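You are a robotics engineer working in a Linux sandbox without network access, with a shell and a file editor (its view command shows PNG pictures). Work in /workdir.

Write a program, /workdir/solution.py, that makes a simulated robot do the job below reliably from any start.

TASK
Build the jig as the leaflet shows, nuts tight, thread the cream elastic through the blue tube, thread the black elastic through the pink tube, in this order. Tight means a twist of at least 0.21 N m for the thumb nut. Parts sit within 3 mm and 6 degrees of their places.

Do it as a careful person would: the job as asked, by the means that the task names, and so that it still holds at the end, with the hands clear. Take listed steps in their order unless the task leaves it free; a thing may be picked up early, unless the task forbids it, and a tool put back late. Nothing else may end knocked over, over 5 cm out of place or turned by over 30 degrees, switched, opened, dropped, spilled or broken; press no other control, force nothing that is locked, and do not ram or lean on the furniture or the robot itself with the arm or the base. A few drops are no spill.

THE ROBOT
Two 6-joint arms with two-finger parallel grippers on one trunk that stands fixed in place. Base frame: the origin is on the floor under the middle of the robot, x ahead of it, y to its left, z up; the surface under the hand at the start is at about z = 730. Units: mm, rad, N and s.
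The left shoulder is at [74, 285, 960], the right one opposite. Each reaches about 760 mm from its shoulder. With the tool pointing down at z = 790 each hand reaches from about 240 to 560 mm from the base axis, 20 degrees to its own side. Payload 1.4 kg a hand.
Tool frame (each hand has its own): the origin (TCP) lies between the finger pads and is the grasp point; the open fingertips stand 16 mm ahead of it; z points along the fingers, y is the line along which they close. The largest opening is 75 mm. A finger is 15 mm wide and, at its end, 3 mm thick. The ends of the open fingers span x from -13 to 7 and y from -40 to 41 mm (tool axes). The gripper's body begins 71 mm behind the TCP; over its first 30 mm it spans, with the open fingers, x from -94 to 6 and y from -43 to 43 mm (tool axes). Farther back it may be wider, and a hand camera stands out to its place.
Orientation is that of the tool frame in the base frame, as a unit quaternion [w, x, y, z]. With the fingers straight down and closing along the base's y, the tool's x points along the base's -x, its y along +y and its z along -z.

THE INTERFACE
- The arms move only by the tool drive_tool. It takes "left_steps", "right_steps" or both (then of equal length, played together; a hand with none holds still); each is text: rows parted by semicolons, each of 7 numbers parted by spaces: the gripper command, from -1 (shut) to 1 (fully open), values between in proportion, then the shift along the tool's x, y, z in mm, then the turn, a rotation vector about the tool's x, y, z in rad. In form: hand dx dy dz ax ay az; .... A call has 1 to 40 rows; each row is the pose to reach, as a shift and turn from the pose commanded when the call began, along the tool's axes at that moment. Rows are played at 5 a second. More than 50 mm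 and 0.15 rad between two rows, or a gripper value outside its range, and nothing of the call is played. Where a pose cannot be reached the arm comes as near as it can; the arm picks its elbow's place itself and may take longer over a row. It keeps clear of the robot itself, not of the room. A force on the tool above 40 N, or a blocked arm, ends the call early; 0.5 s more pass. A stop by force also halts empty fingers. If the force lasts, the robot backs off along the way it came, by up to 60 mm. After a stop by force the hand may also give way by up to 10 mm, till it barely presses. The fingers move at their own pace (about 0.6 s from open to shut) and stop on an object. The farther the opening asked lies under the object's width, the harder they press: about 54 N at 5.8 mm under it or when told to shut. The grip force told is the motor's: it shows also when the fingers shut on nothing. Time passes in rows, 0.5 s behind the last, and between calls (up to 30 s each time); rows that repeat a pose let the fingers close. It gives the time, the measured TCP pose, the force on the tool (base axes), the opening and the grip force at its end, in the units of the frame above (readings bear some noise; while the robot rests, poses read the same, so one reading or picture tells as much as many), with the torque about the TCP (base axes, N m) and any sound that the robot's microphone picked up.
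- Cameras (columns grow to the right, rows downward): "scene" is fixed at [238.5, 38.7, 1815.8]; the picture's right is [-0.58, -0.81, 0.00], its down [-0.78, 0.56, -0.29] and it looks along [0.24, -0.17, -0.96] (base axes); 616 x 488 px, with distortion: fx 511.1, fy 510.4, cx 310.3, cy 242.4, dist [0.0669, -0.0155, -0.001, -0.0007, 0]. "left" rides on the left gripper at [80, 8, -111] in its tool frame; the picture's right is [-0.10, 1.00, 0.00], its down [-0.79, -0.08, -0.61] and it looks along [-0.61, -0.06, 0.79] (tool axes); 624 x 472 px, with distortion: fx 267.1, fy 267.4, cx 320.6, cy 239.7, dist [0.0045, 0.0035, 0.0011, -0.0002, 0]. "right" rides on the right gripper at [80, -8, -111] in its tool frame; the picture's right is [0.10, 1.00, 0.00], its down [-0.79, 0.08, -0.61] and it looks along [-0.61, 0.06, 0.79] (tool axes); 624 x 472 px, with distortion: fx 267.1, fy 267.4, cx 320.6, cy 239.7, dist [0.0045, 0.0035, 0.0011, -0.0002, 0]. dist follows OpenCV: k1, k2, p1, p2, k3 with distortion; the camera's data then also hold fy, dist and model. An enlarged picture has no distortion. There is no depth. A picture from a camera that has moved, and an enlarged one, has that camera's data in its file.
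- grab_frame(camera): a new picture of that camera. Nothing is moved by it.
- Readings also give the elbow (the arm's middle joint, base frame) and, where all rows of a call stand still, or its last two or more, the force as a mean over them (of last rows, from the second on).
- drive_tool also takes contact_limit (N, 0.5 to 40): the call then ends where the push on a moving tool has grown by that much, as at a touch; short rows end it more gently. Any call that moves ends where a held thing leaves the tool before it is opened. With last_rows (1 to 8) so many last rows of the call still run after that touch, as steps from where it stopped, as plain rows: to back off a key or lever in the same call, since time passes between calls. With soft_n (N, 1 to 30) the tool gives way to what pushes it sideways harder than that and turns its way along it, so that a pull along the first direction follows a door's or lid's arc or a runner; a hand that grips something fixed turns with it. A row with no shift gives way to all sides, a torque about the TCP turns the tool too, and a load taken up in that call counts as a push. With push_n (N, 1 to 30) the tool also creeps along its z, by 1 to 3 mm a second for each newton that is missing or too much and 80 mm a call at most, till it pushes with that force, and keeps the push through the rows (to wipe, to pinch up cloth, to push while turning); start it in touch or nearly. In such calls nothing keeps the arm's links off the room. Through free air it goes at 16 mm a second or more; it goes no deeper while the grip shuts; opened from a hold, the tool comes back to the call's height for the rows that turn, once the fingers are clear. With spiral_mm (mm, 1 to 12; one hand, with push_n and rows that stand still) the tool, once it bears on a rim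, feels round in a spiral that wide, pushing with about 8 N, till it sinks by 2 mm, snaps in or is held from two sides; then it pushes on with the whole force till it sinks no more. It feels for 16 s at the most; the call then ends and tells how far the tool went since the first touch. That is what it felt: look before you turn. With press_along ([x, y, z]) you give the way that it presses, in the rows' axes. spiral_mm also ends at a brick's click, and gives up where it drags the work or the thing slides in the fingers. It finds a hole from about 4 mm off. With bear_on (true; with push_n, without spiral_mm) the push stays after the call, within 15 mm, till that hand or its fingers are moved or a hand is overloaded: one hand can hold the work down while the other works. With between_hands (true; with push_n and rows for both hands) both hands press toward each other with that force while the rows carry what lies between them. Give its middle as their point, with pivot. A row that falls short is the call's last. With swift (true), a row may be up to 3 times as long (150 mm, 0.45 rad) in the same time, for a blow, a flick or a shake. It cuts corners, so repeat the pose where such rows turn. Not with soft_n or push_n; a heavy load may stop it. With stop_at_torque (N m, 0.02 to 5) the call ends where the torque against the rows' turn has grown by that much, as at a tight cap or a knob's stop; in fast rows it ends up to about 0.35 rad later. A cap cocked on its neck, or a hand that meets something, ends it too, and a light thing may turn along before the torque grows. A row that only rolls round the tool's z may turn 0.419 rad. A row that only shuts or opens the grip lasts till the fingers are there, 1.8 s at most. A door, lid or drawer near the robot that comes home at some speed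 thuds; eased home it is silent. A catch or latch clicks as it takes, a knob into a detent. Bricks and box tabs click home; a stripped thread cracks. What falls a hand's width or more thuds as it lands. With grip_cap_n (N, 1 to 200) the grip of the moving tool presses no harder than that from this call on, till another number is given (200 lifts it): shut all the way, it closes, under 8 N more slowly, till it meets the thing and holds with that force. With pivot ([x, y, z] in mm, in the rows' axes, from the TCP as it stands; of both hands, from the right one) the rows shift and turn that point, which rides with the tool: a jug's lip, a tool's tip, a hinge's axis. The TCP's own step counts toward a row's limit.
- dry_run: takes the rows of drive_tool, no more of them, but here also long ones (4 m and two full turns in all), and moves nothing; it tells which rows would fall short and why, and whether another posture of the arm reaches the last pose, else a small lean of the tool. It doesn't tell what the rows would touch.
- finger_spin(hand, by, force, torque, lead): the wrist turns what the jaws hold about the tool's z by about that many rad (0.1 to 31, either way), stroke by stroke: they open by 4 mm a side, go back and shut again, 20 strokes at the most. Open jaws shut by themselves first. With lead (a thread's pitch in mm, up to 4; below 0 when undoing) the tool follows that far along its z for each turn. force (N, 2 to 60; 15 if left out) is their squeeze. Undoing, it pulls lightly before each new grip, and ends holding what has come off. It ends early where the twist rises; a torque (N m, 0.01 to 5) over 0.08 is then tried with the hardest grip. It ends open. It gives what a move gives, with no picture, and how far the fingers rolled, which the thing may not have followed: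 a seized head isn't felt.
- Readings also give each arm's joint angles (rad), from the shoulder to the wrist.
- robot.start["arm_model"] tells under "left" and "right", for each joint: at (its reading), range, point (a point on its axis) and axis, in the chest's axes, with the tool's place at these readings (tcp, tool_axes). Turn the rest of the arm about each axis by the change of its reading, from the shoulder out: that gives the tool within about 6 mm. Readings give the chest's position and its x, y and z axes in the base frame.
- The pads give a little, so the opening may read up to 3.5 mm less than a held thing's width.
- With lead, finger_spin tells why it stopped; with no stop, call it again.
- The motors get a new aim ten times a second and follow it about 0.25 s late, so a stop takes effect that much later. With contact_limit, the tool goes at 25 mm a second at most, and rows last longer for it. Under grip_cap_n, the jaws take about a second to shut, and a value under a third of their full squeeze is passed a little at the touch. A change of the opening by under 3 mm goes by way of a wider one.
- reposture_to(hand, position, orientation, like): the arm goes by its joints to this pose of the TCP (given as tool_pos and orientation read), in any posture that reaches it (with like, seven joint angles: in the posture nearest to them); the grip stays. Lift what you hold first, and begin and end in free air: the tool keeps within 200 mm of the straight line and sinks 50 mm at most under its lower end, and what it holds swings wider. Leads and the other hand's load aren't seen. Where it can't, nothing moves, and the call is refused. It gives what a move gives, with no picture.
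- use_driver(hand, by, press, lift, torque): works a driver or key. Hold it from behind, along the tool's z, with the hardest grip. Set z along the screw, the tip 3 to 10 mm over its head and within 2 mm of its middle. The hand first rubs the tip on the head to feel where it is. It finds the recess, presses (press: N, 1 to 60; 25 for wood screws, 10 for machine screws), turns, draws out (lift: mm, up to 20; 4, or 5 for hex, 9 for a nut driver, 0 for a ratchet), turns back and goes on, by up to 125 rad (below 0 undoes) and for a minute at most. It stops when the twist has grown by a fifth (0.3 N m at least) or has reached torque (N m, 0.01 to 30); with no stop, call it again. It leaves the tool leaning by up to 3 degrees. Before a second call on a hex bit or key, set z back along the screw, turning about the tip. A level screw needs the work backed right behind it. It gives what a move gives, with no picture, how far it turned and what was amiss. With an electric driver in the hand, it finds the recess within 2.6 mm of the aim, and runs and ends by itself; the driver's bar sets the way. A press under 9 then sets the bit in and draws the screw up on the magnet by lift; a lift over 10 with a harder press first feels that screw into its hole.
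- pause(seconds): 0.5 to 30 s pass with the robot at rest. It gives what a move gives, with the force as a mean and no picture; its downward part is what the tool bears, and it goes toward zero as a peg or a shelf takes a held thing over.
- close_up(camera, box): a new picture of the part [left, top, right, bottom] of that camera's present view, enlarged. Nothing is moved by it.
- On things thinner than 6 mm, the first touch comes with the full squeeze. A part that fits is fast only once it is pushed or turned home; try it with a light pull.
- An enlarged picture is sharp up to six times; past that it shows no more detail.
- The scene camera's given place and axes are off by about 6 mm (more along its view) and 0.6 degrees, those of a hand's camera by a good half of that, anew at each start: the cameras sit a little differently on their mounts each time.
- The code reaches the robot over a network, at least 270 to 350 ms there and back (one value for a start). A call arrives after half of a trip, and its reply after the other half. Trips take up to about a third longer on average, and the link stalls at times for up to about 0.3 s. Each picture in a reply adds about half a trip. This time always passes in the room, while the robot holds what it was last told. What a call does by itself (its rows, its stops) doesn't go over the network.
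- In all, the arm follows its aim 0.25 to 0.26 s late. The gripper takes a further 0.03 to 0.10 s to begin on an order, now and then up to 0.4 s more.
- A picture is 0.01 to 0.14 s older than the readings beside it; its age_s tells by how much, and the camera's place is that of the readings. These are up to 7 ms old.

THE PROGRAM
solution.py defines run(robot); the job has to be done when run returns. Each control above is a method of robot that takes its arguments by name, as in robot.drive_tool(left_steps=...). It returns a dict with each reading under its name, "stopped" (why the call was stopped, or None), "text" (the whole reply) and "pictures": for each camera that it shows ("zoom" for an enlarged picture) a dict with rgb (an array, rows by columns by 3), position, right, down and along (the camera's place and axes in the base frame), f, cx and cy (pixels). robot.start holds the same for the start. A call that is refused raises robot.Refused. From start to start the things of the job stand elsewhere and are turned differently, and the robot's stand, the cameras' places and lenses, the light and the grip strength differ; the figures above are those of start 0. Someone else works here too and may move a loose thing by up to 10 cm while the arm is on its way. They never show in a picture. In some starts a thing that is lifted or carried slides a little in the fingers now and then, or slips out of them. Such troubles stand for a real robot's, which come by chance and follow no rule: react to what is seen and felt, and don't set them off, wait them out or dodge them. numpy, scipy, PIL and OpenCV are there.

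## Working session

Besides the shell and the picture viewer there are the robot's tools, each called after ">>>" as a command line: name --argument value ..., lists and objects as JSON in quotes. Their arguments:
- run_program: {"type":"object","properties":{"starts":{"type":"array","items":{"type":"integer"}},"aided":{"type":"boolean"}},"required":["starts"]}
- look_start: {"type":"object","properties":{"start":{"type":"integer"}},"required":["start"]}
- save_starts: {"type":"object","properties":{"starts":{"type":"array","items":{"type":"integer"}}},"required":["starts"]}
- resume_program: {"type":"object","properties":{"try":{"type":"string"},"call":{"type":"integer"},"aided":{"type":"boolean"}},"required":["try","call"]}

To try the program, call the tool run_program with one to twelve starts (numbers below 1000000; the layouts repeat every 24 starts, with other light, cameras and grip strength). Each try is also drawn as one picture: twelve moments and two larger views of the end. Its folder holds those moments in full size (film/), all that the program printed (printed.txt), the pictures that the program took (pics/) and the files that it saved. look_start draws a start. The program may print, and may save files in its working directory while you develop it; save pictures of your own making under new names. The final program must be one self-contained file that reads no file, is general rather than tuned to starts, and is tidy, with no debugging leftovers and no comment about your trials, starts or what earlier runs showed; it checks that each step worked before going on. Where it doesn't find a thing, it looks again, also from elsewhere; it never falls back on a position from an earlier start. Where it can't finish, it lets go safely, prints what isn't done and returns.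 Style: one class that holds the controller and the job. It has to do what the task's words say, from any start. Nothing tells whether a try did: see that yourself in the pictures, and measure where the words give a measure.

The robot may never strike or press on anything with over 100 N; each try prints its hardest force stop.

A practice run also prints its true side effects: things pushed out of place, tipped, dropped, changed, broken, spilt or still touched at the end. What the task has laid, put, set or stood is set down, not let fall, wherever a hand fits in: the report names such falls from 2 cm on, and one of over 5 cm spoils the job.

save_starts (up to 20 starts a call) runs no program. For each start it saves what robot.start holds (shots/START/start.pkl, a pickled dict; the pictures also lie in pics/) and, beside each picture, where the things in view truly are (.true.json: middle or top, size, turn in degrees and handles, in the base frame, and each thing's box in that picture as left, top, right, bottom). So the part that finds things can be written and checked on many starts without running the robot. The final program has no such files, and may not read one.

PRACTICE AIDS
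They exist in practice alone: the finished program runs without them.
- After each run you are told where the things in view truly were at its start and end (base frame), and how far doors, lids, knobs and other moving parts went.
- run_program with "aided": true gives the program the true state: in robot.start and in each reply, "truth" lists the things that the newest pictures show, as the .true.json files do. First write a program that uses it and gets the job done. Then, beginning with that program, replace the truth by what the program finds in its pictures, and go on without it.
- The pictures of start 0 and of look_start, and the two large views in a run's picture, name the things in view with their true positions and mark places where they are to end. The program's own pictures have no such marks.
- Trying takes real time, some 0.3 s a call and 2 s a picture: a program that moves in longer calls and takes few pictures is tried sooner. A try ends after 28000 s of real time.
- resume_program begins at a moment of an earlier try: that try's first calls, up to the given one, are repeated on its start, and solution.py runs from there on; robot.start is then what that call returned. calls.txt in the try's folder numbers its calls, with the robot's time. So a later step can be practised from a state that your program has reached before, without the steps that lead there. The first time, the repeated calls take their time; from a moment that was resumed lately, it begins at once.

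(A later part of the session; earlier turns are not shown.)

```bash
cd /workdir; for s in 0 1 2 3 4 5; do echo == $s; grep -E 'bodkin|pinch|FAILED|close_on|in_hand|Trace|Error|!!|TEXT|lay_handy|find_tips' runs/027_start$s/log.txt | cut -c1-190 | sed 's/  */ /g' | head -26; done
```

```text
== 0
 52.0 #21 find_tips right
 121.8 #47 find_tips left
 130.1 #51 take_bodkin red -0.68
 130.1 #51 spot_bodkin left red
 140.0 #57 spot_bodkin -> red@293,57
 140.0 #57 measure_bodkin left red@293,57
 143.4 #59 bodkin [301.7 56.0 735.7|z 0.00 0.00 1.00] [-110.3 0. ] misfit 0.01 slimmer 3.00
 146.7 #61 bodkin [299.4 57.7 739.3|z -0.00 -0.00 1.00] [-110.2 -0.2] misfit 0.75 slimmer 6.84
 146.7 #61 measure_bodkin -> ((v24,[[128.1 265.2]
 146.7 #61 bodkin_grasp left red@299,58 v25 ((-62,0),(-66,1),(-58,1),(-55,2)) (-0.68) (0,-0.15,0.15)
 146.7 #61 bodkin_grasp left red@299,58 v25 list9 (0,-0.30,-0.60) list10
 146.7 #61 bodkin_grasp -> ([306.2 76.4 746.9|z 0.00 0.00 -1.00],26.00)
 146.7 #61 pinch left red@299,58 ((v24,[[128.1 265.2]
 153.4 #63 pinch [ 0.3 3.2 -0.1 0. 0. -0.2] misfit 0.54
 153.4 #63 close_on left red@302,56 [309.1 75.0 746.9|z 0.00 0.00 -1.00]
 161.1 #67 close_on -> True
 161.1 #67 pinch -> True
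 161.1 #67 lay_handy left
 168.0 #71 measure_bodkin left red@299,82
 171.0 #73 bodkin [300.0 82.0 738.2|z 0.00 -0.01 1.00] [-99.6 -0.4] misfit 0.01 slimmer -0.55
 175.2 #75 bodkin [295.8 83.5 744.6|z 0.00 -0.01 1.00] [-99.6 -0.4] misfit 1.20 slimmer 2.51
 175.2 #75 measure_bodkin -> ((v27,[[406.5 25.1]
 175.2 #75 bodkin_grasp left red@296,83 v28 ((-62,0),(-66,1),(-58,1),(-55,2)) (-0.68) (0,-0.15,0.15)
 175.2 #75 bodkin_grasp -> ([306.8 149.1 753.4|z -0.10 -0.61 -0.78],26.00)
 175.2 #75 pinch left red@296,83 ((v27,[[406.5 25.1]
 180.9 #77 pinch [-10.1 3.5 -0.5 0. 0.1 -0. ] misfit 2.49
== 1
 51.9 #21 find_tips right
 113.3 #45 find_tips left
 119.8 #47 take_bodkin red -0.68
 119.8 #47 spot_bodkin left red
 128.3 #53 spot_bodkin -> red@402,126
 128.3 #53 measure_bodkin left red@402,126
 131.6 #55 bodkin [404.8 124.7 732.0|z -0.00 0.00 1.00] [-85.2 0. ] misfit 0.06 slimmer -1.08
 134.8 #57 bodkin [400.6 124.9 736.2|z 0.00 -0.02 1.00] [-83.9 -1.4] misfit 1.25 slimmer 2.01
 134.8 #57 measure_bodkin -> ((v22,[[461.6 99.3]
 134.8 #57 bodkin_grasp left red@401,125 v23 ((-62,0),(-66,1),(-58,1),(-55,2)) (-0.68) (0,-0.15,0.15)
 134.8 #57 bodkin_grasp -> ([393.6 190.7 746.1|z 0.06 -0.61 -0.79],26.00)
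 134.8 #57 pinch left red@401,125 ((v22,[[461.6 99.3]
 140.2 #59 pinch [-7.6 2.6 -0.5 0. 0.1 -0.4] misfit 5.62
 140.2 #59 pinch -> False
 140.2 #59 measure_bodkin left red@402,133
 144.8 #61 bodkin [402.0 125.7 737.0|z 0.00 -0.02 1.00] [-83.9 -1.2] misfit 0.03 slimmer 0.15
 148.0 #63 bodkin [399.1 125.8 739.6|z 0.00 -0.02 1.00] [-83.9 -1.2] misfit 0.95 slimmer 3.56
 148.0 #63 measure_bodkin -> ((v25,[[114.5 365.3]
 148.0 #63 bodkin_grasp left red@399,126 v26 ((-62,0),(-66,1),(-58,1),(-55,2)) (-0.68) (0,-0.15,0.15)
 148.0 #63 bodkin_grasp -> ([392.0 191.7 749.4|z 0.07 -0.61 -0.79],26.00)
 148.0 #63 pinch left red@399,126 ((v25,[[114.5 365.3]
 153.3 #65 pinch [-8.1 4.1 -0.5 -0. 0.1 0.1] misfit 6.07
 153.3 #65 pinch -> False
 153.3 #65 measure_bodkin left red@402,134
 158.3 #67 bodkin [404.3 124.1 734.4|z 0.00 -0.03 1.00] [-83.3 -1.7] misfit 0.09 slimmer -0.27
 161.5 #69 bodkin [399.7 124.8 738.7|z 0.00 -0.02 1.00] [-83.9 -1.1] misfit 1.10 slimmer 2.60
== 2
 50.6 #21 find_tips right
 81.6 #25 close_on right bar@436,-288 [435.9 -288.5 748.1|z -0.00 0.00 -1.00]
 90.9 #30 close_on -> True
 158.2 #58 find_tips left
 164.0 #60 take_bodkin red -0.68
 164.0 #60 spot_bodkin left red
 172.9 #66 spot_bodkin -> red@365,104
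 172.9 #66 measure_bodkin left red@365,104
 176.6 #68 bodkin [366.5 104.8 734.3|z -0.00 -0.00 1.00] [-105.4 -0.1] misfit 0.01 slimmer 0.35
 179.9 #70 bodkin [366.0 105.1 734.6|z -0.00 -0.01 1.00] [-104.8 -0.5] misfit 0.25 slimmer 3.26
 179.9 #70 measure_bodkin -> ((v24,[[121.9 257.5]
 179.9 #70 bodkin_grasp left red@366,105 v25 ((-62,0),(-66,1),(-58,1),(-55,2)) (-0.68) (0,-0.15,0.15)
 179.9 #70 bodkin_grasp -> ([383.0 169.4 745.4|z -0.16 -0.60 -0.78],26.00)
 179.9 #70 pinch left red@366,105 ((v24,[[121.9 257.5]
 185.2 #72 pinch [-2.6 -0.4 -0.2 -0. -0.1 -0.3] misfit 1.00
 185.2 #72 close_on left red@366,108 [383.6 171.9 745.4|z -0.16 -0.60 -0.78]
 192.7 #76 close_on -> True
 192.7 #76 pinch -> True
 192.7 #76 take_bodkin -> red@366,108
 192.7 #76 in_hand [-46.3 0. 50. ] [-0.8 0. 0.6]
 194.4 #78 held at [367.3 106.5 794.6|z 0.01 -0.01 1.00] [{'name': 'bodkin', 'centre': [373.0, 106.0, 792.0], 'size': [150.0, 8.0, 5.0], 'yaw': -104.0, 'tilt': 0, 'foot_top_z': [790.0, 795.
 194.4 #78 lay_handy left
 202.5 #82 take_bodkin yellow -0.68
 202.5 #82 spot_bodkin left yellow
 212.9 #88 spot_bodkin -> yellow@469,72
 212.9 #88 measure_bodkin left yellow@469,72
== 3
 52.0 #21 find_tips right
 79.9 #25 close_on right blue@344,-128 [343.6 -128.2 770.5|z 0.00 -0.00 -1.00]
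 89.7 #30 close_on -> True
 110.1 #36 close_on right nut@326,-266 [326.5 -265.8 748.9|z -0.00 -0.00 -1.00]
 118.0 #40 close_on -> True
 176.0 #66 find_tips left
 182.5 #68 take_bodkin red -0.68
 182.5 #68 spot_bodkin left red
 191.3 #74 spot_bodkin -> red@375,80
 191.3 #74 measure_bodkin left red@375,80
 194.8 #76 bodkin [376.3 77.9 735.3|z 0.00 0.00 1.00] [-97.6 0. ] misfit 0.00 slimmer 3.36
 198.0 #78 bodkin [374.8 78.1 736.6|z -0.00 -0.01 1.00] [-97. -0.7] misfit 0.82 slimmer 6.16
 198.0 #78 measure_bodkin -> ((v24,[[130.2 351.2]
 198.0 #78 bodkin_grasp left red@375,78 v25 ((-62,0),(-66,1),(-58,1),(-55,2)) (-0.68) (0,-0.15,0.15)
 198.0 #78 bodkin_grasp -> ([382.9 144.1 745.8|z -0.08 -0.61 -0.78],26.00)
 198.0 #78 pinch left red@375,78 ((v24,[[130.2 351.2]
 203.6 #80 pinch [-5.9 2.3 -0.4 0. -0. 0.1] misfit 1.19
 203.6 #80 close_on left red@378,84 [385.8 149.7 745.8|z -0.08 -0.61 -0.78]
 209.8 #83 close_on -> True
 209.8 #83 pinch -> True
 209.8 #83 take_bodkin -> red@378,84
 209.8 #83 in_hand [-46.5 0. 49.1] [-0.8 0. 0.6]
 211.5 #85 held at [382.9 80.4 798.2|z -0.01 -0.01 1.00] [{'name': 'bodkin', 'centre': [402.0, 85.0, 786.0], 'size': [150.0, 8.0, 5.0], 'yaw': -95.0, 'tilt': 6, 'foot_top_z': [775.0, 797.0]
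 211.5 #85 lay_handy left
 220.2 #89 take_bodkin yellow -0.68
 220.2 #89 spot_bodkin left yellow
== 4
 50.1 #21 find_tips right
 85.2 #25 close_on right nut@390,-89 [390.4 -89.1 749.0|z 0.00 -0.00 -1.00]
 94.7 #30 close_on -> True
 199.3 #67 find_tips left
 204.9 #69 take_bodkin red -0.68
 204.9 #69 spot_bodkin left red
 214.5 #75 spot_bodkin -> red@332,162
 214.5 #75 measure_bodkin left red@332,162
 218.0 #77 bodkin [329.6 160.6 744.4|z -0.00 0.01 1.00] [-81.7 0.9] misfit 0.14 slimmer 0.21
 221.7 #79 bodkin [324.7 163.5 748.6|z -0.01 0.08 1.00] [-85.5 4.9] misfit 1.23 slimmer 3.33
 221.7 #79 measure_bodkin -> ((v25,[[151.2 380.3]
 221.7 #79 bodkin_grasp left red@325,163 v26 ((-62,0),(-66,1),(-58,1),(-55,2)) (-0.68) (0,-0.15,0.15)
 221.7 #79 bodkin_grasp -> ([319.4 231.1 751.2|z 0.05 -0.69 -0.72],26.00)
 221.7 #79 pinch left red@325,163 ((v25,[[151.2 380.3]
 227.3 #81 pinch [-7.6 2. -0.5 -0. 0. 0.8] misfit 1.50
 227.3 #81 close_on left red@326,171 [319.9 238.7 751.2|z 0.05 -0.69 -0.72]
 234.8 #85 close_on -> False
 234.8 #85 pinch -> False
 234.8 #85 measure_bodkin left red@326,171
 239.4 #87 bodkin [328.9 163.2 745.3|z -0.01 0.09 1.00] [-85.9 5.3] misfit 0.06 slimmer -0.61
 242.8 #89 bodkin [325.3 163.8 748.7|z -0.01 0.09 1.00] [-85.7 5.1] misfit 1.24 slimmer 3.13
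 242.8 #89 measure_bodkin -> ((v28,[[432.7 127.6]
 242.8 #89 bodkin_grasp left red@325,164 v29 ((-62,0),(-66,1),(-58,1),(-55,2)) (-0.68) (0,-0.15,0.15)
 242.8 #89 bodkin_grasp -> ([320.3 231.5 751.1|z 0.05 -0.69 -0.72],26.00)
 242.8 #89 pinch left red@325,164 ((v28,[[432.7 127.6]
 248.1 #91 pinch [-7.5 1.3 -0.5 -0. 0. 1. ] misfit 1.71
== 5
 48.1 #19 find_tips right
 89.5 #34 find_tips left
 96.1 #36 take_bodkin red -0.68
 96.1 #36 spot_bodkin left red
 105.0 #42 spot_bodkin -> red@353,46
 105.0 #42 measure_bodkin left red@353,46
 109.1 #44 bodkin [363.2 40.9 734.9|z 0.00 -0.00 1.00] [-88.6 -0.2] misfit 0.02 slimmer -0.54
 112.3 #46 bodkin [362.0 42.1 735.8|z 0.00 -0.00 1.00] [-88.6 -0.3] misfit 0.56 slimmer 2.84
 112.3 #46 measure_bodkin -> ((v20,[[481.2 225.6]
 112.3 #46 bodkin_grasp left red@362,42 v21 ((-62,0),(-66,1),(-58,1),(-55,2)) (-0.68) (0,-0.15,0.15)
 112.3 #46 bodkin_grasp -> ([360.4 108.6 745.4|z 0.02 -0.62 -0.78],26.00)
 112.3 #46 pinch left red@362,42 ((v20,[[481.2 225.6]
 117.3 #48 pinch [-4. 1.9 -0.4 -0. 0. 0.1] misfit 0.89
 117.3 #48 close_on left red@364,46 [362.1 112.7 745.4|z 0.02 -0.62 -0.78]
 124.8 #52 close_on -> True
 124.8 #52 pinch -> True
 124.8 #52 take_bodkin -> red@364,46
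 124.8 #52 in_hand [-46. 0. 48.5] [-0.8 0. 0.6]
 126.4 #54 held at [371.1 43.9 801.7|z -0.02 0.00 1.00] [{'name': 'bodkin', 'centre': [375.0, 44.0, 798.0], 'size': [150.0, 8.0, 5.0], 'yaw': -88.0, 'tilt': 1, 'foot_top_z': [795.0, 801.0]}
 126.4 #54 lay_handy left
 134.6 #58 take_bodkin yellow -0.68
 134.6 #58 spot_bodkin left yellow
 144.9 #64 spot_bodkin -> yellow@489,32
 144.9 #64 measure_bodkin left yellow@489,32
 148.8 #66 bodkin [494.4 24.6 735.8|z -0.00 0.00 1.00] [90.9 -0.2] misfit 0.01 slimmer -5.95
 154.6 #68 bodkin [496.8 24.2 733.5|z 0.00 -0.00 1.00] [91.1 0. ] misfit 0.61 slimmer -10.30
```

```bash
cd /workdir; cat dev/calib.py dev/calib_job.py
```

```text
# ---------------------------------------------------------------- self-calibration

class Calibration:
    """Kalman filter over each arm's joint offsets, sag and camera mount, the jig base's place, and how
    far the left shoulder lies off.

    The base stands level on the table, so every sight of it tells how the camera truly lies.
    """

    FIRST = {"right": 0, "left": 15}
    SPREAD = np.r_[np.radians([1.2, 1.2, 1.2, 3.0, 2.0, 4.0]), np.radians([0.5, 0.5, 0.3]),
                   [3.5] * 3, np.radians([0.35] * 3)]
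    PLAY = np.radians([0.15, 0.15, 0.15, 0.25, 0.25, 0.3])

    def __init__(self, mounts):
        self.given = mounts
        self.x = np.zeros(35)
        self.P = np.diag(np.r_[self.SPREAD, self.SPREAD, 1e3, 1e3, 3.0, 5.0, 5.0] ** 2)

    def offsets(self, hand, q, x=None):
        x = (self.x if x is None else x)[self.FIRST[hand]:]
        hand_arm = np.cos(q[1] + q[2] + q[3] - np.pi / 2) * np.sin(q[4])
        fore_arm = 0.7 * np.cos(q[1] + q[2] - np.pi / 2 - FORE_BEND) + 0.3 * hand_arm
        return x[:6] + np.r_[0, x[6:9] * [0.9 * np.sin(q[1]) + 0.6 * fore_arm, fore_arm, hand_arm], 0, 0]

    def stand(self, hand, x=None):
        return np.r_[(self.x if x is None else x)[33:], 0] * (hand == "left")

    def tool(self, hand, q, x=None):
        """The true tool pose at these joint readings."""
        return moved(forward(hand, q + self.offsets(hand, q, x)), self.stand(hand, x))

    def readings(self, hand, T):
        """The joint readings at which the tool truly has this pose, or None."""
        q = inverse(hand, moved(T, -self.stand(hand)))
        return None if q is None else q - self.offsets(hand, q - self.offsets(hand, q))

    def mount(self, hand, x=None):
        x = (self.x if x is None else x)[self.FIRST[hand]:]
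        return pose(rot(x[12:15]) @ self.given[hand][:3, :3], self.given[hand][:3, 3] + x[9:12])

    def camera(self, hand, q, x=None):
        return self.tool(hand, q, x) @ self.mount(hand, x)

    def base(self, x=None):
        x = self.x if x is None else x
        return pose(rz(x[32]), [x[30], x[31], TABLE])

    def set_base(self, T, spread=30.0):
        self.x[30:33] = T[0, 3], T[1, 3], azimuth(T[:3, 0])
        self.P[30:33, :], self.P[:, 30:33] = 0, 0
        self.P[30:33, 30:33] = np.diag([spread, spread, spread / 100]) ** 2

    def update(self, hand, misfit, noise, gate):
        """Take in one observation, unless it lies more than gate standard deviations off."""
        x, first = self.x.copy(), self.FIRST[hand]
        for _ in range(3):
            r, J = misfit(x), np.zeros((len(noise), 35))
            for i in [*range(first, first + 15), *range(30, 35)]:
                J[:, i] = (misfit(x + 1e-4 * np.eye(35)[i]) - r) / 1e-4
            spin = J[:, first:first + 6] * self.PLAY
            S = J @ self.P @ J.T + noise + spin @ spin.T
            surprise = r + J @ (self.x - x)
            K = self.P @ J.T @ np.linalg.inv(S)
            x = self.x - K @ surprise
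        distance = np.sqrt(surprise @ np.linalg.solve(S, surprise))
        if distance < gate:
            self.x, self.P = x, self.P - K @ S @ K.T
        return distance

    def see_base(self, view, fit):
        seen = inv(view.cam) @ fit.T
        noise = np.linalg.inv(fit.information / 4 + 1e-4 * np.eye(6))
        noise += np.diag([0.3] * 3 + [0.001] * 3) ** 2
        return self.update(
            view.hand, lambda x: untwist(inv(seen) @ inv(self.camera(view.hand, view.joints, x)) @ self.base(x)),
            noise, 7.0)

    def see_point(self, hand, in_camera, in_tool, spread):
        return self.update(hand, lambda x: apply(self.mount(hand, x), in_camera) - in_tool,
                           np.eye(3) * spread ** 2, 5.0)

    # ------------------------------------------------------------ getting to know the table

    def scan(self, hand, aside=0.0, farther=0.0):
        """Pictures of the whole of the table that this arm works on."""
        self.opening[hand], views = 0.0, []
        for outward, reach, height, tilt in SCAN[hand]:
            self.travel(hand, post(hand, outward + aside, reach + farther, height, tilt))
            views.append(self.look(hand))
        return views

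    def calibrate(self, hand):
        """See the base from many sides. Gives the evidence that its label is where the front is taken to be."""
        self.opening[hand], front, seen = 0.0, 0.0, 0
        for side, tilt, lean, distance in CALIBRATION[hand]:
            target = self.cal.base()[:3, 3] + 35 * UP
            side = bearing(hand, target)[0] + SIDE[hand] * np.radians(side)
            for T in (look_pose(hand, target, side, np.radians(tilt + less), distance + more, SIDE[hand] * lean * k)
                      for less, more, k in ((0, 0, 1), (0, 40, 1.3), (-10, 40, 1.3), (0, 70, 1.7), (-15, 80, 1.3), (-25, 110, 1.5))):
                if self.slack(hand, T) > 0.04 and self.clearance(hand, T, self.obstacles(hand)) > 25:
                    self.travel(hand, T)
                    view = self.look(hand, apply(self.cal.base(), SHAPES["base"].corners), 35 if seen < 3 else 15)
                    base = self.base_in(view, 1.0 if seen < 3 else 0.4)
                    if base is not None:
                        front, seen = front + front_evidence(view, base, self.things("base")), seen + 1
                    break
        if seen < 3:
            raise Trouble("the base wasn't seen often enough")
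        self.calibrated[hand] = True
        return front

    def find_tips(self, hand):
        """Measure where the fingertips lie in the camera's picture, with bare table behind them."""
        self.opening[hand], found, choices = 75.0, 0, []
        tips = np.array([(x, y, 15.0) for x in (-8, 20) for y in (-52, -38, -24, 24, 38, 52)])
        for outward in np.arange(-0.9, 0.9, 0.12):
            for reach, height, tilt in ((300, 900, 0), (380, 900, 0), (300, 900, 0.3), (380, 900, 0.3), (300, 960, 0.2)):
                T = post(hand, outward, reach, height, tilt)
                eye, ahead = apply(T, [80, 0, -111]), apply(T, tips)
                behind = [eye + (ahead - eye) * (z - eye[2]) / (ahead[:, 2:] - eye[2]) for z in (TABLE, TABLE + 45)]
                room = min(self.room_at(np.vstack(behind)).min(), self.spare(np.vstack(behind)).min(), 25)
                choices.append((0.02 * gap(T, self.tool(hand))[0] - room, T))
        for _, T in sorted(choices, key=lambda c: c[0])[:5]:
            if self.slack(hand, T) > 0.04 and self.clearance(hand, T, self.obstacles(hand), 75) > 20:
                self.travel(hand, T, hold=4)
                view = self.look(hand, apply(self.tool(hand), tips), 8)
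                point = find_fingertips(view, self.width(hand))
                if point is not None and self.cal.see_point(hand, point, TIP * [1, 0, 1], 0.5) < 5:
                    return

    def take_stock(self, views):
        """List the loose parts that the views show, and map where the table is bare."""
        for view in views:
            self.repose(view)
        self.parts = [p for p in self.parts if p.seat is not None or p in self.held.values()]
        fixed = self.things()
        for kind, count in KIT.items():
            ranked = []
            if sum(p.kind == kind for p in self.parts) < count:
                for fit in (fit for view in views for fit in find_loose(view, kind, fixed)):
                    shares = [colour_match(view, kind, fit.T, fixed)[0] for view in views]
                    ranked.append((fit.score + np.nanmean(shares) + 0.2 * fit.cover, fit.T))
            for merit, T in sorted(ranked, key=lambda r: -r[0]):
                apart = all(shape.distance(apply(inv(at), T[:3, 3:].T))[0] > 4 for shape, at in self.things())
                if merit > 0.9 and apart and len(self.of_kind(kind)) < count and self.stranger(kind, T, 34):
                    self.parts.append(Part(kind, T))
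        self.map_table(views)

    def of_kind(self, kind):
        return [p for p in self.parts if p.kind == kind]

    def stranger(self, kind, T, apart, *skip):
        """Whether no listed part of that kind lies so near to T."""
        return all(gap(p.T, T)[0] > apart for p in self.of_kind(kind) if p not in skip)

    def map_table(self, views):
        bare, hidden, other = (np.zeros(GRID.shape[:2], bool) for _ in range(3))
        for view in views:
            known = np.zeros(view.own.shape, bool)
            for shape, T in self.things():
                known |= view.silhouette(shape, T, 10)
            uv = view.project(GRID)
            inside = view.open_at(uv) & (apply(inv(view.cam), GRID)[..., 2] > 50)
            green = view.at(view.colour("table"), uv) > 0.3
            bare |= inside & green
            hidden |= inside & view.at(known, uv)
            other |= inside & ~green & ~view.at(known, uv)
        hand = views[0].hand
        self.free[hand] = cv2.medianBlur((bare | hidden & ~other).astype(np.uint8), 3) > 0
        self.room = 5 * cv2.distanceTransform((self.free["left"] | self.free["right"]).astype(np.uint8), cv2.DIST_L2, 5)
        shut = cv2.erode((other & ~bare).astype(np.uint8), np.ones((13, 5), np.uint8), anchor=(2, 0)) > 0
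        shut &= (GRID[..., 0] > 620) & (GRID[..., 1] < 240)
        foot = np.array([GRID[column.argmax(), j] for j, column in enumerate(shut.T) if column.any()]).reshape(-1, 3)
        self.fixtures[hand] = np.vstack([foot + [0.25 * z + 10, 0, z] for z in range(0, 270, 12)])

    def room_at(self, points):
        """How far the points lie, on the table, from its edge and from all that is no known part."""
        ij = np.rint((np.asarray(points)[..., :2] - GRID[0, 0, :2]) / 5).astype(int)
        ij = np.clip(ij, 0, np.array(self.room.shape) - 1)
        return self.room[ij[..., 0], ij[..., 1]]

    def spare(self, points, *skip):
        """How far the points lie, seen from above, from the known things."""
        cloud = np.vstack([apply(T, shape.cloud[::5]) for shape, T in self.things(*skip)] + [np.zeros((1, 3))])
        return cKDTree(cloud[:, :2]).query(np.asarray(points)[..., :2])[0]

    def locate_base(self, views):
        """Find the base afresh, keeping its front where that is known."""
        for view in sorted(views, key=lambda v: -v.colour("wood")[40:300, 150:474].sum()):
            self.repose(view)
            fit = spot_base(view, self.jig(), azimuth(self.cal.base()[:3, 0]), self.calibrated[view.hand])
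            if fit is not None:
                self.cal.set_base(fit.T)
                self.base_known = True
                self.base_in(view)
                return
        raise Trouble("the base wasn't found")

    def survey(self):
        self.park("left")
        views = self.scan("right")
        self.locate_base(views)
        self.take_stock(views)
        front = self.calibrate("right")
        if front < 0:
            self.cal.x[32] += np.pi
        self.take_stock(views)
        self.find_tips("right")
        if len(self.parts) < sum(KIT.values()):
            self.recount()

    def recount(self):
        """Look the table over again, from other places than before."""
        self.rounds += 1
        views = self.scan("right", 0.13 * (-1) ** self.rounds, 25.0 * (self.rounds % 3 - 1))
        self.locate_base(views)
        self.take_stock(views)
```

```bash
cd /workdir; cat dev/pick.py
```

```text
    # ------------------------------------------------------------ taking and setting down

    def grasps(self, part, T, to_fit):
        """Ways to take the part at T, as tool pose, opening and cost: to fit it, or just to move it."""
        kind, middle, found = part.kind, T[:3, 3], []
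        upright = abs(T[2, 2]) > 0.7
        around = np.arange(24) * np.pi / 12

        def add(side, tilt, touch, opening, cost=0.0, pad=(0, 0, 10)):
            R = hand_frame(side, np.radians(tilt))
            G = pose(R, touch - R @ pad)
            found.append((moved(G, max(TABLE + 2.5 - apply(G, hand_corners(opening))[:, 2].min(), 0) * UP), opening, cost))

        if kind == "bar":
            axis = azimuth(T[:3, 0])
            for side in (axis, axis + np.pi):
                if to_fit:
                    add(side, 0, middle, 42)
                    continue
                for tilt in (0, -20, -40, -55):
                    for skew in (0, -0.4, 0.4, -0.8, 0.8):
                        for along in (0, 30):
                            add(side + skew, tilt, middle + along * heading(side), 42 + 41 * abs(skew),
                                8 * abs(skew) + along / 15)
        elif kind == "nut":
            for side in around:
                for tilt in (0,) if to_fit else (0, -20, -40, -50):
                    add(side, tilt, middle, 54)
        elif not upright:
            for side in azimuth(T[:3, 2]) + np.array([0, np.pi]):
                for tilt in (0, -15) if to_fit else (0, -20, -40):
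                    if kind == "pipe" and to_fit:
                        add(side, -tilt, middle - 28 * heading(side) - 4 * UP, 48, pad=(7, 0, 16))
                    else:
                        add(side, tilt, middle - 5 * UP, 48 if kind == "pipe" else 68, pad=(0, 0, 14))
                        for skew in () if to_fit else (-0.4, 0.4):
                            add(side + skew, tilt, middle - 5 * UP, 75, 4, pad=(0, 0, 14))
        else:
            for side in around:
                if not to_fit:
                    for tilt in (0, -20, -40, -55):
                        add(side, tilt, middle + (26 if kind == "pipe" else 6) * UP, 55 if kind == "pipe" else 72)
                elif kind == "pipe":
                    for tilt in (-65, -72, -58):
                        add(side, tilt, middle + 28 * UP - 4 * heading(side), 55, abs(tilt + 65) / 5, (7, 0, 16))
                else:
                    add(side, -55, middle + 10 * heading(side), 72, pad=(0, 0, 0))
        return found

    def best_grasp(self, hand, grasps, points, rise=55.0):
        """The grasp with the most room and reach: its room, tool pose and opening, or None."""
        q, ranked, best = self.joints(hand), [], (-np.inf, None)
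        for G, opening, cost in grasps:
            reach = min(self.slack(hand, G), self.slack(hand, moved(G, rise * UP)) + 0.02)
            if reach > 0.07:
                ranked.append((25 * min(reach, 0.3) - cost - np.abs(inverse(hand, G) - q).max(), G, opening))
        for merit, G, opening in sorted(ranked, key=lambda r: -r[0]):
            if merit + 14 < best[0]:
                break
            room = min(self.clearance(hand, moved(G, z * UP), points, opening, TABLE - 20) for z in (0, rise / 2, rise))
            merit += min(room, 14) - 30 * (room < 4)
            if merit > best[0]:
                best = merit, (room, G, opening)
        return best[1]

    def sight(self, hand, part, low=False):
        """Look at the part where it is expected and correct its pose. False where it isn't there."""
        view, others = self.look(hand, apply(part.T, part.shape.corners), 28), self.things(part)
        spread = spread_for(part.kind, part.T, 2.5, 2.0) if low else spread_for(part.kind, part.T, 6.0, 1.0)
        T = best_shift(view, part.shape, part.T, 14, others, level=not low)[1]
        fits = [refine([view], part.shape, start, spread, 4, others) for start in (part.T, T)]
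        fit = max(fits, key=lambda f: f.score)
        fit = refine([view], part.shape, fit.T, spread, 2, others)
        if fit.score > 0.5 and colour_match(view, part.kind, fit.T, others)[0] > 0.2:
            part.T = level(fit.T, part.T)
            return True
        return False

    def search(self, hand, part):
        """Find a part that isn't where it was: first nearby, then all over the table."""
        for distance, steep in ((300, 1.1), (380, 0.9)):
            self.viewpoint(hand, np.r_[part.T[:2, 3], TABLE + 10], distance, steep=steep)
            fits = find_loose(self.look(hand), part.kind, self.things(part))
            fits = [f for f in fits if f.score > 0.55 and self.stranger(part.kind, f.T, 30, part)]
            if fits and gap(fits[0].T, part.T)[0] < 220:
                part.T = fits[0].T
                return
        self.recount()
        raise Trouble("the " + NAMES[part.kind] + " wasn't where it had been")

    def pick(self, hand, part, to_fit):
        """Take the part up. False where no grasp serves."""
        if self.held[hand]:
            self.put_down(hand)
        seen = False
        for _ in range(5):
            choice = self.best_grasp(hand, self.grasps(part, part.T, to_fit), self.obstacles(hand, part))
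            if choice is None or choice[0] < 4:
                return False
            _, G, self.opening[hand] = choice
            before, low = part.T, G[2, 2] > -0.85
            if low and not seen:
                self.viewpoint(hand, part.T[:3, 3], 210, azimuth(apply(G, [80, 0, -111]) - G[:3, 3]), 0.85)
                seen = self.sight(hand, part)
                if not seen:
                    self.search(hand, part)
                continue
            self.travel(hand, moved(G, (40 if low else 55) * UP), hold=3)
            if not self.sight(hand, part, low):
                seen = False
                self.search(hand, part)
                continue
            G = part.T @ inv(before) @ G
            if gap(before, part.T)[0] > 12 or gap(before, part.T)[1] > 0.2 or self.slack(hand, G) < 0.03:
                continue
            if self.close_on(hand, part, G):
                return True
            seen = False
        raise Trouble("the " + NAMES[part.kind] + " couldn't be taken up")

    def close_on(self, hand, part, G):
        self.follow(hand, [moved(G, z * UP) for z in (36, 22, 10, 0)], hold=3)
        if gap(self.tool(hand), G)[0] < 7:
            self.settle(hand, G)
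            tool, opening = self.tool(hand), self.opening[hand]
            width = self.fingers(hand, 0)
            if 0.75 < width / GRIPPED[part.kind] < 1.9:
                if part.kind == "bar" and part.upright != (width > 13):
                    part.T = moved(part.T, (-2 if width > 13 else 2) * UP) @ pose(rx(np.pi / 2))
                part.T = facing(part.T, G, part.kind)
                self.held[hand], self.in_hand[hand] = part, squared(inv(tool) @ part.T, part.kind)
                self.line(hand, moved(G, 30 * UP))
                self.check_hold(hand)
                return True
            self.fingers(hand, opening)
        self.line(hand, moved(G, 55 * UP))
        return False

    def let_go(self, hand, opening, back):
        """Open the fingers and draw the hand back by that shift."""
        part, T = self.held[hand], self.tool(hand)
        self.fingers(hand, opening)
        if part:
            part.T, self.held[hand] = T @ self.in_hand[hand], None
        self.line(hand, moved(T, back), hold=0)

    def free_spot(self, hand, part, rest):
        """A pose on the table for the held part, resting as in rest, handy and out of the base's way."""
        cells = GRID[::3, ::3].reshape(-1, 3)
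        reach = np.linalg.norm(cells[:, :2] - shoulder(hand)[:2], axis=1)
        cells = cells[(reach > 250) & (reach < 430) & (self.room_at(cells) > 40) & (cells[:, 1] < 0)]
        site, points = self.cal.base() if self.site is None else self.site, self.obstacles(hand, part)
        way = np.array([B[:2, 3] for B in straight(self.cal.base(), site)])
        local = np.abs(apply(inv(site), cells))
        merit = np.minimum(self.spare(cells, part), 110) + 0.5 * np.minimum(self.room_at(cells), 80)
        merit -= 0.08 * np.linalg.norm(cells - rest[:3, 3], axis=1)
        merit -= 2 * np.maximum(165 - cKDTree(way).query(cells[:, :2])[0], 0)
        merit -= 40 * (part.kind in ("pipe", "blue", "pink")) * (local[:, :2] < [260, 120]).all(1)
        facing = azimuth((rest @ inv(self.in_hand[hand]))[:3, 0])
        for cell in cells[np.argsort(-merit)[:60:2]]:
            for turn in (0, 0.5, -0.5, 1.0, -1.0, 1.5, -1.5):
                spin = rz(bearing(hand, cell)[0] + np.pi + turn - facing)
                T = pose(spin @ rest[:3, :3], [*cell[:2], rest[2, 3]])
                G, cloud = T @ inv(self.in_hand[hand]), part.points(T)[::5]
                if (min(self.slack(hand, moved(G, z * UP)) for z in (0, 50)) > 0.08
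                        and self.spare(cloud, part).min() > 25 and self.room_at(cloud).min() > 15
                        and not in_the_way(cloud, straight(self.cal.base(), site))
                        and self.clearance(hand, G, points, 75, TABLE - 20) > 10):
                    return T
        raise Trouble("no free place for the " + NAMES[part.kind])

    def put_down(self, hand):
        """Set the held part down on a free place, the way up that it was taken."""
        part = self.held[hand]
        rest = self.free_spot(hand, part, part.T)
        G = rest @ inv(self.in_hand[hand])
        self.travel(hand, moved(G, 30 * UP))
        self.check_hold(hand)
        self.follow(hand, [moved(G, z * UP) for z in (16, 6, 1, -2.5)], touching=True, hold=3)
        self.let_go(hand, min(self.width(hand) + 24, 75), 60 * UP)
        part.T = pose(rest[:3, :3], [*part.T[:2, 3], rest[2, 3]])

    def shift(self, part):
        """Move a part to a free place; where it is hemmed in, its nearest neighbour instead."""
        near = sorted((p for p in self.parts if p.seat is None), key=lambda p: gap(p.T, part.T)[0])
        for p in near[:3]:
            if self.pick("right", p, False):
                return self.put_down("right")
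        raise Trouble("the " + NAMES[part.kind] + " can't be reached")

    def take(self, kind):
        """Take up a loose part of that kind so that it can be fitted."""
        for _ in range(4):
            loose = [p for p in self.of_kind(kind) if p.seat is None]
            if not loose:
                self.recount()
                continue
            loose.sort(key=lambda p: bearing("right", p.T[:3, 3])[1])
            for part in loose:
                if self.pick("right", part, True):
                    return part
            self.shift(loose[0])
        raise Trouble("no " + NAMES[kind] + " could be taken up")

    def make_room(self, poses, opening):
        """Move the loose parts away that the right hand would meet in these poses."""
        for part in [p for p in self.parts if p.seat is None]:
            if min(self.clearance("right", T, part.points(), opening) for T in poses) < 10:
                self.shift(part)

    # ------------------------------------------------------------ moving the base within reach

    def reach_at(self, B):
        """Least joint slack over the poses that the job needs with the base at B."""
        d = heading(exit_side(B))
        least = min(self.slack("right", B @ T) for y in (-LANE_Y, LANE_Y) for T in pipe_poses(y))
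        for s in (-1, 1):
            if least > 0:
                lane = s * LANE_Y * np.array([0, 1, 0])
                least = min(
                    least, max(min(self.slack("right", B @ T) for T in tube_poses(s * LANE_Y, a)) for a in (0, np.pi)),
                    *(self.slack("right", B @ pose(hand_frame(robot_side(B) + a), [s * STUD_X, 0, 135])) for a in (-1, 0, 1)),
                    *(self.slack("left", B @ pose(hand_frame(azimuth(-d), -0.6), lane - x * d + 75 * UP)) for x in (50, 190)),
                    *(self.slack("right", B @ pose(hand_frame(azimuth(-d), -0.1), lane + x * d + 62 * UP)) for x in (62, 270)))
        return least

    def on_table(self, B, margin):
        """Whether the base at B, and the strip where the bodkins come out, lie on bare table."""
        strip = [x * heading(exit_side(B)) + [0, y, 0] for x in (100, 200, 300) for y in (-LANE_Y, LANE_Y)]
        return self.room_at(apply(B, np.vstack([FOOTPRINT, strip]))).min() >= margin

    def choose_site(self):
        """Where the base is to stand, and the parts that are in its way there."""
        now, loose = self.cal.base(), [(p, p.points()[::7]) for p in self.parts if p.seat is None]
        sites = [pose(rz(yaw), [x, y, TABLE]) for x in range(340, 470, 15) for y in range(-260, -100, 15)
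                 for turn in np.radians(np.arange(88, 135, 8)) for yaw in (turn, turn - np.pi)]
        best, tight = (np.inf, None, []), min(self.room_at(apply(now, FOOTPRINT)).min(), 10)
        for effort, B in sorted(((0.1 * gap(now, B)[0] + 25 * gap(now, B)[1], B) for B in sites), key=lambda s: s[0]):
            if effort > best[0]:
                break
            if not self.on_table(B, 15) or sum(in_the_way(c, [B]) for _, c in loose) * 50 + effort > best[0]:
                continue
            way, reach = drag_path(now, B), self.reach_at(B)
            if reach > 0.15 and all(self.room_at(apply(T, FOOTPRINT)).min() >= tight for T in way):
                blocking = [p for p, cloud in loose if in_the_way(cloud, way)]
                cost = effort + 50 * len(blocking) + 200 * max(0.3 - reach, 0)
                cost += sum(25 for p, c in loose if p.kind == "pipe" and p not in blocking
                            and (np.abs(apply(inv(B), p.T[:3, 3])[:2]) < [200, 110]).all())
                best = min(best, (cost, B, blocking), key=lambda b: b[0])
        if best[1] is None:
            raise Trouble("no place for the base within reach")
        return best[1:]

    def look_at_base(self, hand="right", doubt=0.4, toward=None, near=290):
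        """Measure the base again; where it isn't found, look for it all over the table."""
        for distance, margin in ((near, 5 + 25 * doubt), (380, 120)):
            self.viewpoint(hand, self.cal.base()[:3, 3] + 35 * UP, distance, toward)
            view = self.look(hand, apply(self.cal.base(), SHAPES["base"].corners), margin)
            base = self.base_in(view, doubt)
            if base is not None:
                return view, base
            doubt = 3.0 if self.calibrated[hand] else 1.0
        self.locate_base(self.scan("right"))
        raise Trouble("the base wasn't where it had been")

    def drag(self, site):
        """Slide the base toward the site, by a rail or, where that is out of reach, by a stud."""
        hand, now = "right", self.cal.base()
        points, best = self.obstacles(hand, "base"), (0.0, None)
        holds = [(side, 46.5, 38.0) for side in (-np.pi / 2, np.pi / 2)]
        holds += [(side, 61.0, 30.0) for side in np.arange(12) * np.pi / 6]
        for side, depth, opening in holds:
            way = drag_path(now, site if depth < 50 else pose(now[:3, :3], now[:3, 3] * 0.4 + site[:3, 3] * 0.6))
            for x in (-STUD_X, STUD_X):
                for tilt in (-25, -10, -40):
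                    R = hand_frame(side, np.radians(tilt))
                    grip = pose(R, [x, 0, 0] - R @ [0, 0, 10] * [1, 1, 0])
                    grip[2, 3] = depth - apply(grip, hand_corners(opening))[:, 2].min()
                    if min(self.slack(hand, moved(now @ grip, z * UP)) for z in (0, 65)) < 0.07:
                        continue
                    n, least = 0, 0.3
                    for B in way:
                        least_here = self.slack(hand, moved(B @ grip, 20 * UP))
                        if least_here < 0.07 or self.clearance(hand, B @ grip, points, opening) < 6:
                            break
                        n, least = n + 1, min(least, least_here)
                    merit = n / len(way) * (1.0 if depth < 50 else 0.35) + 0.2 * least * (n > 0)
                    if merit > best[0]:
                        best = merit, (grip, opening, way[:n])
        if best[1] is None:
            raise Trouble("the base can't be reached")
        grip, self.opening[hand], way = best[1]
        self.travel(hand, moved(now @ grip, 65 * UP), hold=3)
        base = self.base_in(self.look(hand, apply(now, SHAPES["base"].corners)), 0.3)
        if base is None or gap(base, now)[0] > 15:
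            return
        G = base @ grip
        self.follow(hand, [moved(G, z * UP) for z in (48, 30, 14, 0)], hold=3)
        if gap(self.tool(hand), G)[0] < 7 and self.fingers(hand, 0) > 4:
            grip = inv(base) @ self.tool(hand)
            self.follow(hand, [moved(B @ grip, 20 * UP) for B in [base] + way], touching=True, step=18, hold=3)
            got = level(self.tool(hand) @ inv(grip), base)
            beyond = moved(between(got, way[-1], 1.9) @ grip, 20 * UP)
            if self.slack(hand, beyond) > 0.03:
                self.follow(hand, [beyond], touching=True, step=12, hold=3)
            self.line(hand, self.tool(hand), touching=True)
            self.cal.set_base(level(self.tool(hand) @ inv(grip), base))
        self.let_go(hand, best[1][1], 70 * UP)

    def set_base_right(self):
        """Bring the base to where both arms can work on it."""
        for _ in range(8):
            now = self.cal.base()
            if self.reach_at(now) > 0.1 and self.on_table(now, 5):
                self.site = None
                return
            self.site, blocking = self.choose_site()
            if blocking:
                self.shift(blocking[0])
            else:
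                self.drag(self.site)
                self.look_at_base(doubt=1.0)
        raise Trouble("the base couldn't be brought within reach")
```

```bash
cd /workdir; for s in 0 1 2 3 4 5; do echo == $s; grep -E 'FAILED|close_on ->|pinch ->|Trace|Error|!!|TEXT|see_point' runs/027_start$s/log.txt | cut -c1-160 | sed 's/  */ /g' | awk '{printf "%s; ", $0}' | cut -c1-900; echo; grep -E 'held at' runs/027_start$s/log.txt | sed "s/'size': \[[^]]*\], //g; s/'foot_top_z'[^}]*//g; s/'name': 'bodkin', //g" | cut -c1-260; done; awk '/calibrate left/{f=1} /take_bodkin/{f=0} f' runs/027_start1/log.txt | cut -c1-200
```

```text
== 0
 161.1 #67 close_on -> True;  161.1 #67 pinch -> True;  192.0 #83 close_on -> False;  192.0 #83 pinch -> False;  216.6 #95 close_on -> False;  216.6 #95 pinch -> False;  239.9 #106 close_on -> False;  239.9 #106 pinch -> False;  263.0 #117 close_on -> False;  263.0 #117 pinch -> False;  287.7 #129 close_on -> False;  287.7 #129 pinch -> False;  310.7 #140 close_on -> False;  310.7 #140 pinch -> False;  310.7 #140 !! take_bodkin the cream elastic's bodkin couldn't be taken up;  310.7 #140 FAILED the cream elastic's bodkin couldn't be taken up;  341.9 #156 close_on -> True;  341.9 #156 pinch -> True; 

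 343.5 #158  held at [464.6 125.8 797.2|z 0.00 -0.01 1.00] [{'centre': [465.0, 136.0, 793.0], 'yaw': -79.0, 'tilt': 0, }, {'centre': [300.0, 90.0, 732.0], 'yaw': -98.0, 'tilt': 0, }]
== 1
 140.2 #59 pinch -> False;  153.3 #65 pinch -> False;  166.8 #71 pinch -> False;  180.0 #77 pinch -> False;  193.4 #83 pinch -> False;  206.6 #89 pinch -> False;  220.1 #95 pinch -> False;  220.1 #95 !! take_bodkin the cream elastic's bodkin couldn't be taken up;  220.1 #95 FAILED the cream elastic's bodkin couldn't be taken up;  256.5 #115 close_on -> True;  256.5 #115 pinch -> True; 

 258.2 #117  held at [552.2 71.4 780.8|z 0.03 0.02 1.00] [{'centre': [555.0, 56.0, 780.0], 'yaw': -99.0, 'tilt': 1, }, {'centre': [410.0, 115.0, 732.0], 'yaw': -85.0, 'tilt': 0, }]
== 2
 90.9 #30 close_on -> True;  192.7 #76 close_on -> True;  192.7 #76 pinch -> True;  233.0 #98 close_on -> True;  233.0 #98 pinch -> True; 

 194.4 #78  held at [367.3 106.5 794.6|z 0.01 -0.01 1.00] [{'centre': [373.0, 106.0, 792.0], 'yaw': -104.0, 'tilt': 0, }, {'centre': [474.0, 75.0, 743.0], 'yaw': -85.0, 'tilt': 8, }]
 234.7 #100  held at [471.3 73.8 807.9|z -0.01 0.13 0.99] [{'centre': [476.0, 74.0, 806.0], 'yaw': -86.0, 'tilt': 8, }, {'centre': [346.0, 101.0, 732.0], 'yaw': -99.0, 'tilt': 0, }]
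== 3
 89.7 #30 close_on -> True;  118.0 #40 close_on -> True;  209.8 #83 close_on -> True;  209.8 #83 pinch -> True;  254.3 #105 close_on -> False;  254.3 #105 pinch -> False;  282.0 #118 close_on -> False;  282.0 #118 pinch -> False;  310.2 #131 close_on -> False;  310.2 #131 pinch -> False;  335.8 #142 close_on -> False;  335.8 #142 pinch -> False;  361.1 #153 close_on -> False;  361.1 #153 pinch -> False;  386.3 #164 close_on -> False;  386.3 #164 pinch -> False;  410.0 #174 close_on -> False;  410.0 #174 pinch -> False;  410.0 #174 !! take_bodkin the black elastic's bodkin couldn't be taken up;  410.0 #174 FAILED the black elastic's bodkin couldn't be taken up; 

 211.5 #85  held at [382.9 80.4 798.2|z -0.01 -0.01 1.00] [{'centre': [402.0, 85.0, 786.0], 'yaw': -95.0, 'tilt': 6, }, {'centre': [590.0, 106.0, 732.0], 'yaw': -57.0, 'tilt': 0, }]
== 4
 94.7 #30 close_on -> True;  234.8 #85 close_on -> False;  234.8 #85 pinch -> False;  256.9 #96 close_on -> False;  256.9 #96 pinch -> False;  277.9 #106 close_on -> False;  277.9 #106 pinch -> False;  300.4 #117 close_on -> False;  300.4 #117 pinch -> False;  322.6 #128 close_on -> False;  322.6 #128 pinch -> False;  345.1 #139 close_on -> False;  345.1 #139 pinch -> False;  367.7 #150 close_on -> False;  367.7 #150 pinch -> False;  367.7 #150 !! take_bodkin the cream elastic's bodkin couldn't be taken up;  367.7 #150 FAILED the cream elastic's bodkin couldn't be taken up;  399.2 #167 close_on -> True;  399.2 #167 pinch -> True; 

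 400.9 #169  held at [489.3 114.3 791.5|z 0.00 0.01 1.00] [{'centre': [492.0, 99.0, 792.0], 'yaw': -92.0, 'tilt': 0, }, {'centre': [334.0, 157.0, 740.0], 'yaw': -87.0, 'tilt': 6, }]
== 5
 124.8 #52 close_on -> True;  124.8 #52 pinch -> True;  169.8 #76 close_on -> True;  169.8 #76 pinch -> True; 

 126.4 #54  held at [371.1 43.9 801.7|z -0.02 0.00 1.00] [{'centre': [375.0, 44.0, 798.0], 'yaw': -88.0, 'tilt': 1, }, {'centre': [501.0, 30.0, 732.0], 'yaw': -88.0, 'tilt': 0, }]
 171.4 #78  held at [498.7 27.4 790.3|z -0.00 0.01 1.00] [{'centre': [502.0, 29.0, 789.0], 'yaw': -88.0, 'tilt': 1, }, {'centre': [336.0, 63.0, 732.0], 'yaw': -99.0, 'tilt': 0, }]
  92.5 #35  calibrate left
  97.3 #36   travel left [321.6 -50.9 911.4|z 0.46 -0.61 -0.64] off [-8.4  1.5 -3.2] 1.0deg F [-0.2  0.   0.6] w 0.00 -> None cpu 0.1
  97.3 #37   look left v13 zoom 2.2 cpu 0.1
  97.3 #37   base_in v13 1.00 -> [-0.3  0.1  0.2 -0.   0.  -0. ] fit(0.77 n446 c1.00 [404.9 -198.2 752.7|z -0.04 0.04 1.00]) cpu 1.4
 101.3 #38   travel left [318.8 -10.9 976.4|z 0.33 -0.56 -0.75] off [0.3 0.9 3.1] 1.0deg F [ 0.1 -0.3 -0.7] w 0.00 -> None cpu 0.1
 101.3 #39   look left v14 zoom 2.6 cpu 0.0
 101.3 #39   base_in v14 1.00 -> [-0.2 -0.4  0.3  0.   0.1 -0. ] fit(0.76 n458 c1.00 [415.7 -169.6 730.5|z 0.00 0.00 1.00]) cpu 1.4
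 105.7 #40   travel left [358.1 -99.2 925.7|z 0.35 -0.46 -0.82] off [-3.6 -0.8  1. ] 0.7deg F [-0.9  3.2 -0.5] w 0.00 -> None cpu 0.1
 105.7 #41   look left v15 zoom 2.1 cpu 0.0
 105.7 #41   base_in v15 1.00 -> [-0.7  0.5  0.  -0.1  0.1 -0.1] fit(0.82 n442 c0.96 [412.6 -169.7 729.7|z -0.00 0.00 1.00]) cpu 1.5
 110.0 #42   travel left [298.2 -6.4 962.1|z 0.41 -0.58 -0.71] off [ 1.1 -0.5  3.8] 0.3deg F [ 1.3 -1.5  1.1] w 0.00 -> None cpu 0.1
 110.0 #43   look left v16 zoom 3.1 cpu 0.0
 110.0 #43   base_in v16 0.40 -> [ 0.5 -1.3  0.7 -0.1 -0.1  0.1] fit(0.81 n456 c1.00 [416.4 -168.9 731.7|z -0.00 -0.00 1.00]) cpu 0.6
 113.3 #44   travel left [355.7 -30.3 901.7|z 0.25 -0.73 -0.63] off [ 1.8  2.1 -3. ] 0.6deg F [-0.6  0.2  0.7] w 0.00 -> None cpu 0.1
 113.3 #45   look left v17 zoom 2.4 cpu 0.0
 113.3 #45   base_in v17 0.40 -> [ 1.  -1.3 -0.4 -0.1 -0.1  0.2] fit(0.85 n389 c0.98 [417.0 -166.7 729.4|z -0.00 -0.00 1.00]) cpu 0.6
 113.3 #45  calibrate -> 1.95
 113.3 #45  find_tips left
 119.8 #46   travel left [333.9 177.7 960.0|z -0.18 0.08 -0.98] off [-0.2 -1.   1.5] 0.3deg F [-2.2  1.1 -0.8] w 74.80 -> None cpu 0.2
 119.8 #47   look left v18 zoom 2.7 cpu 0.0
 119.8 #47  CHECKPOINT left 47
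```

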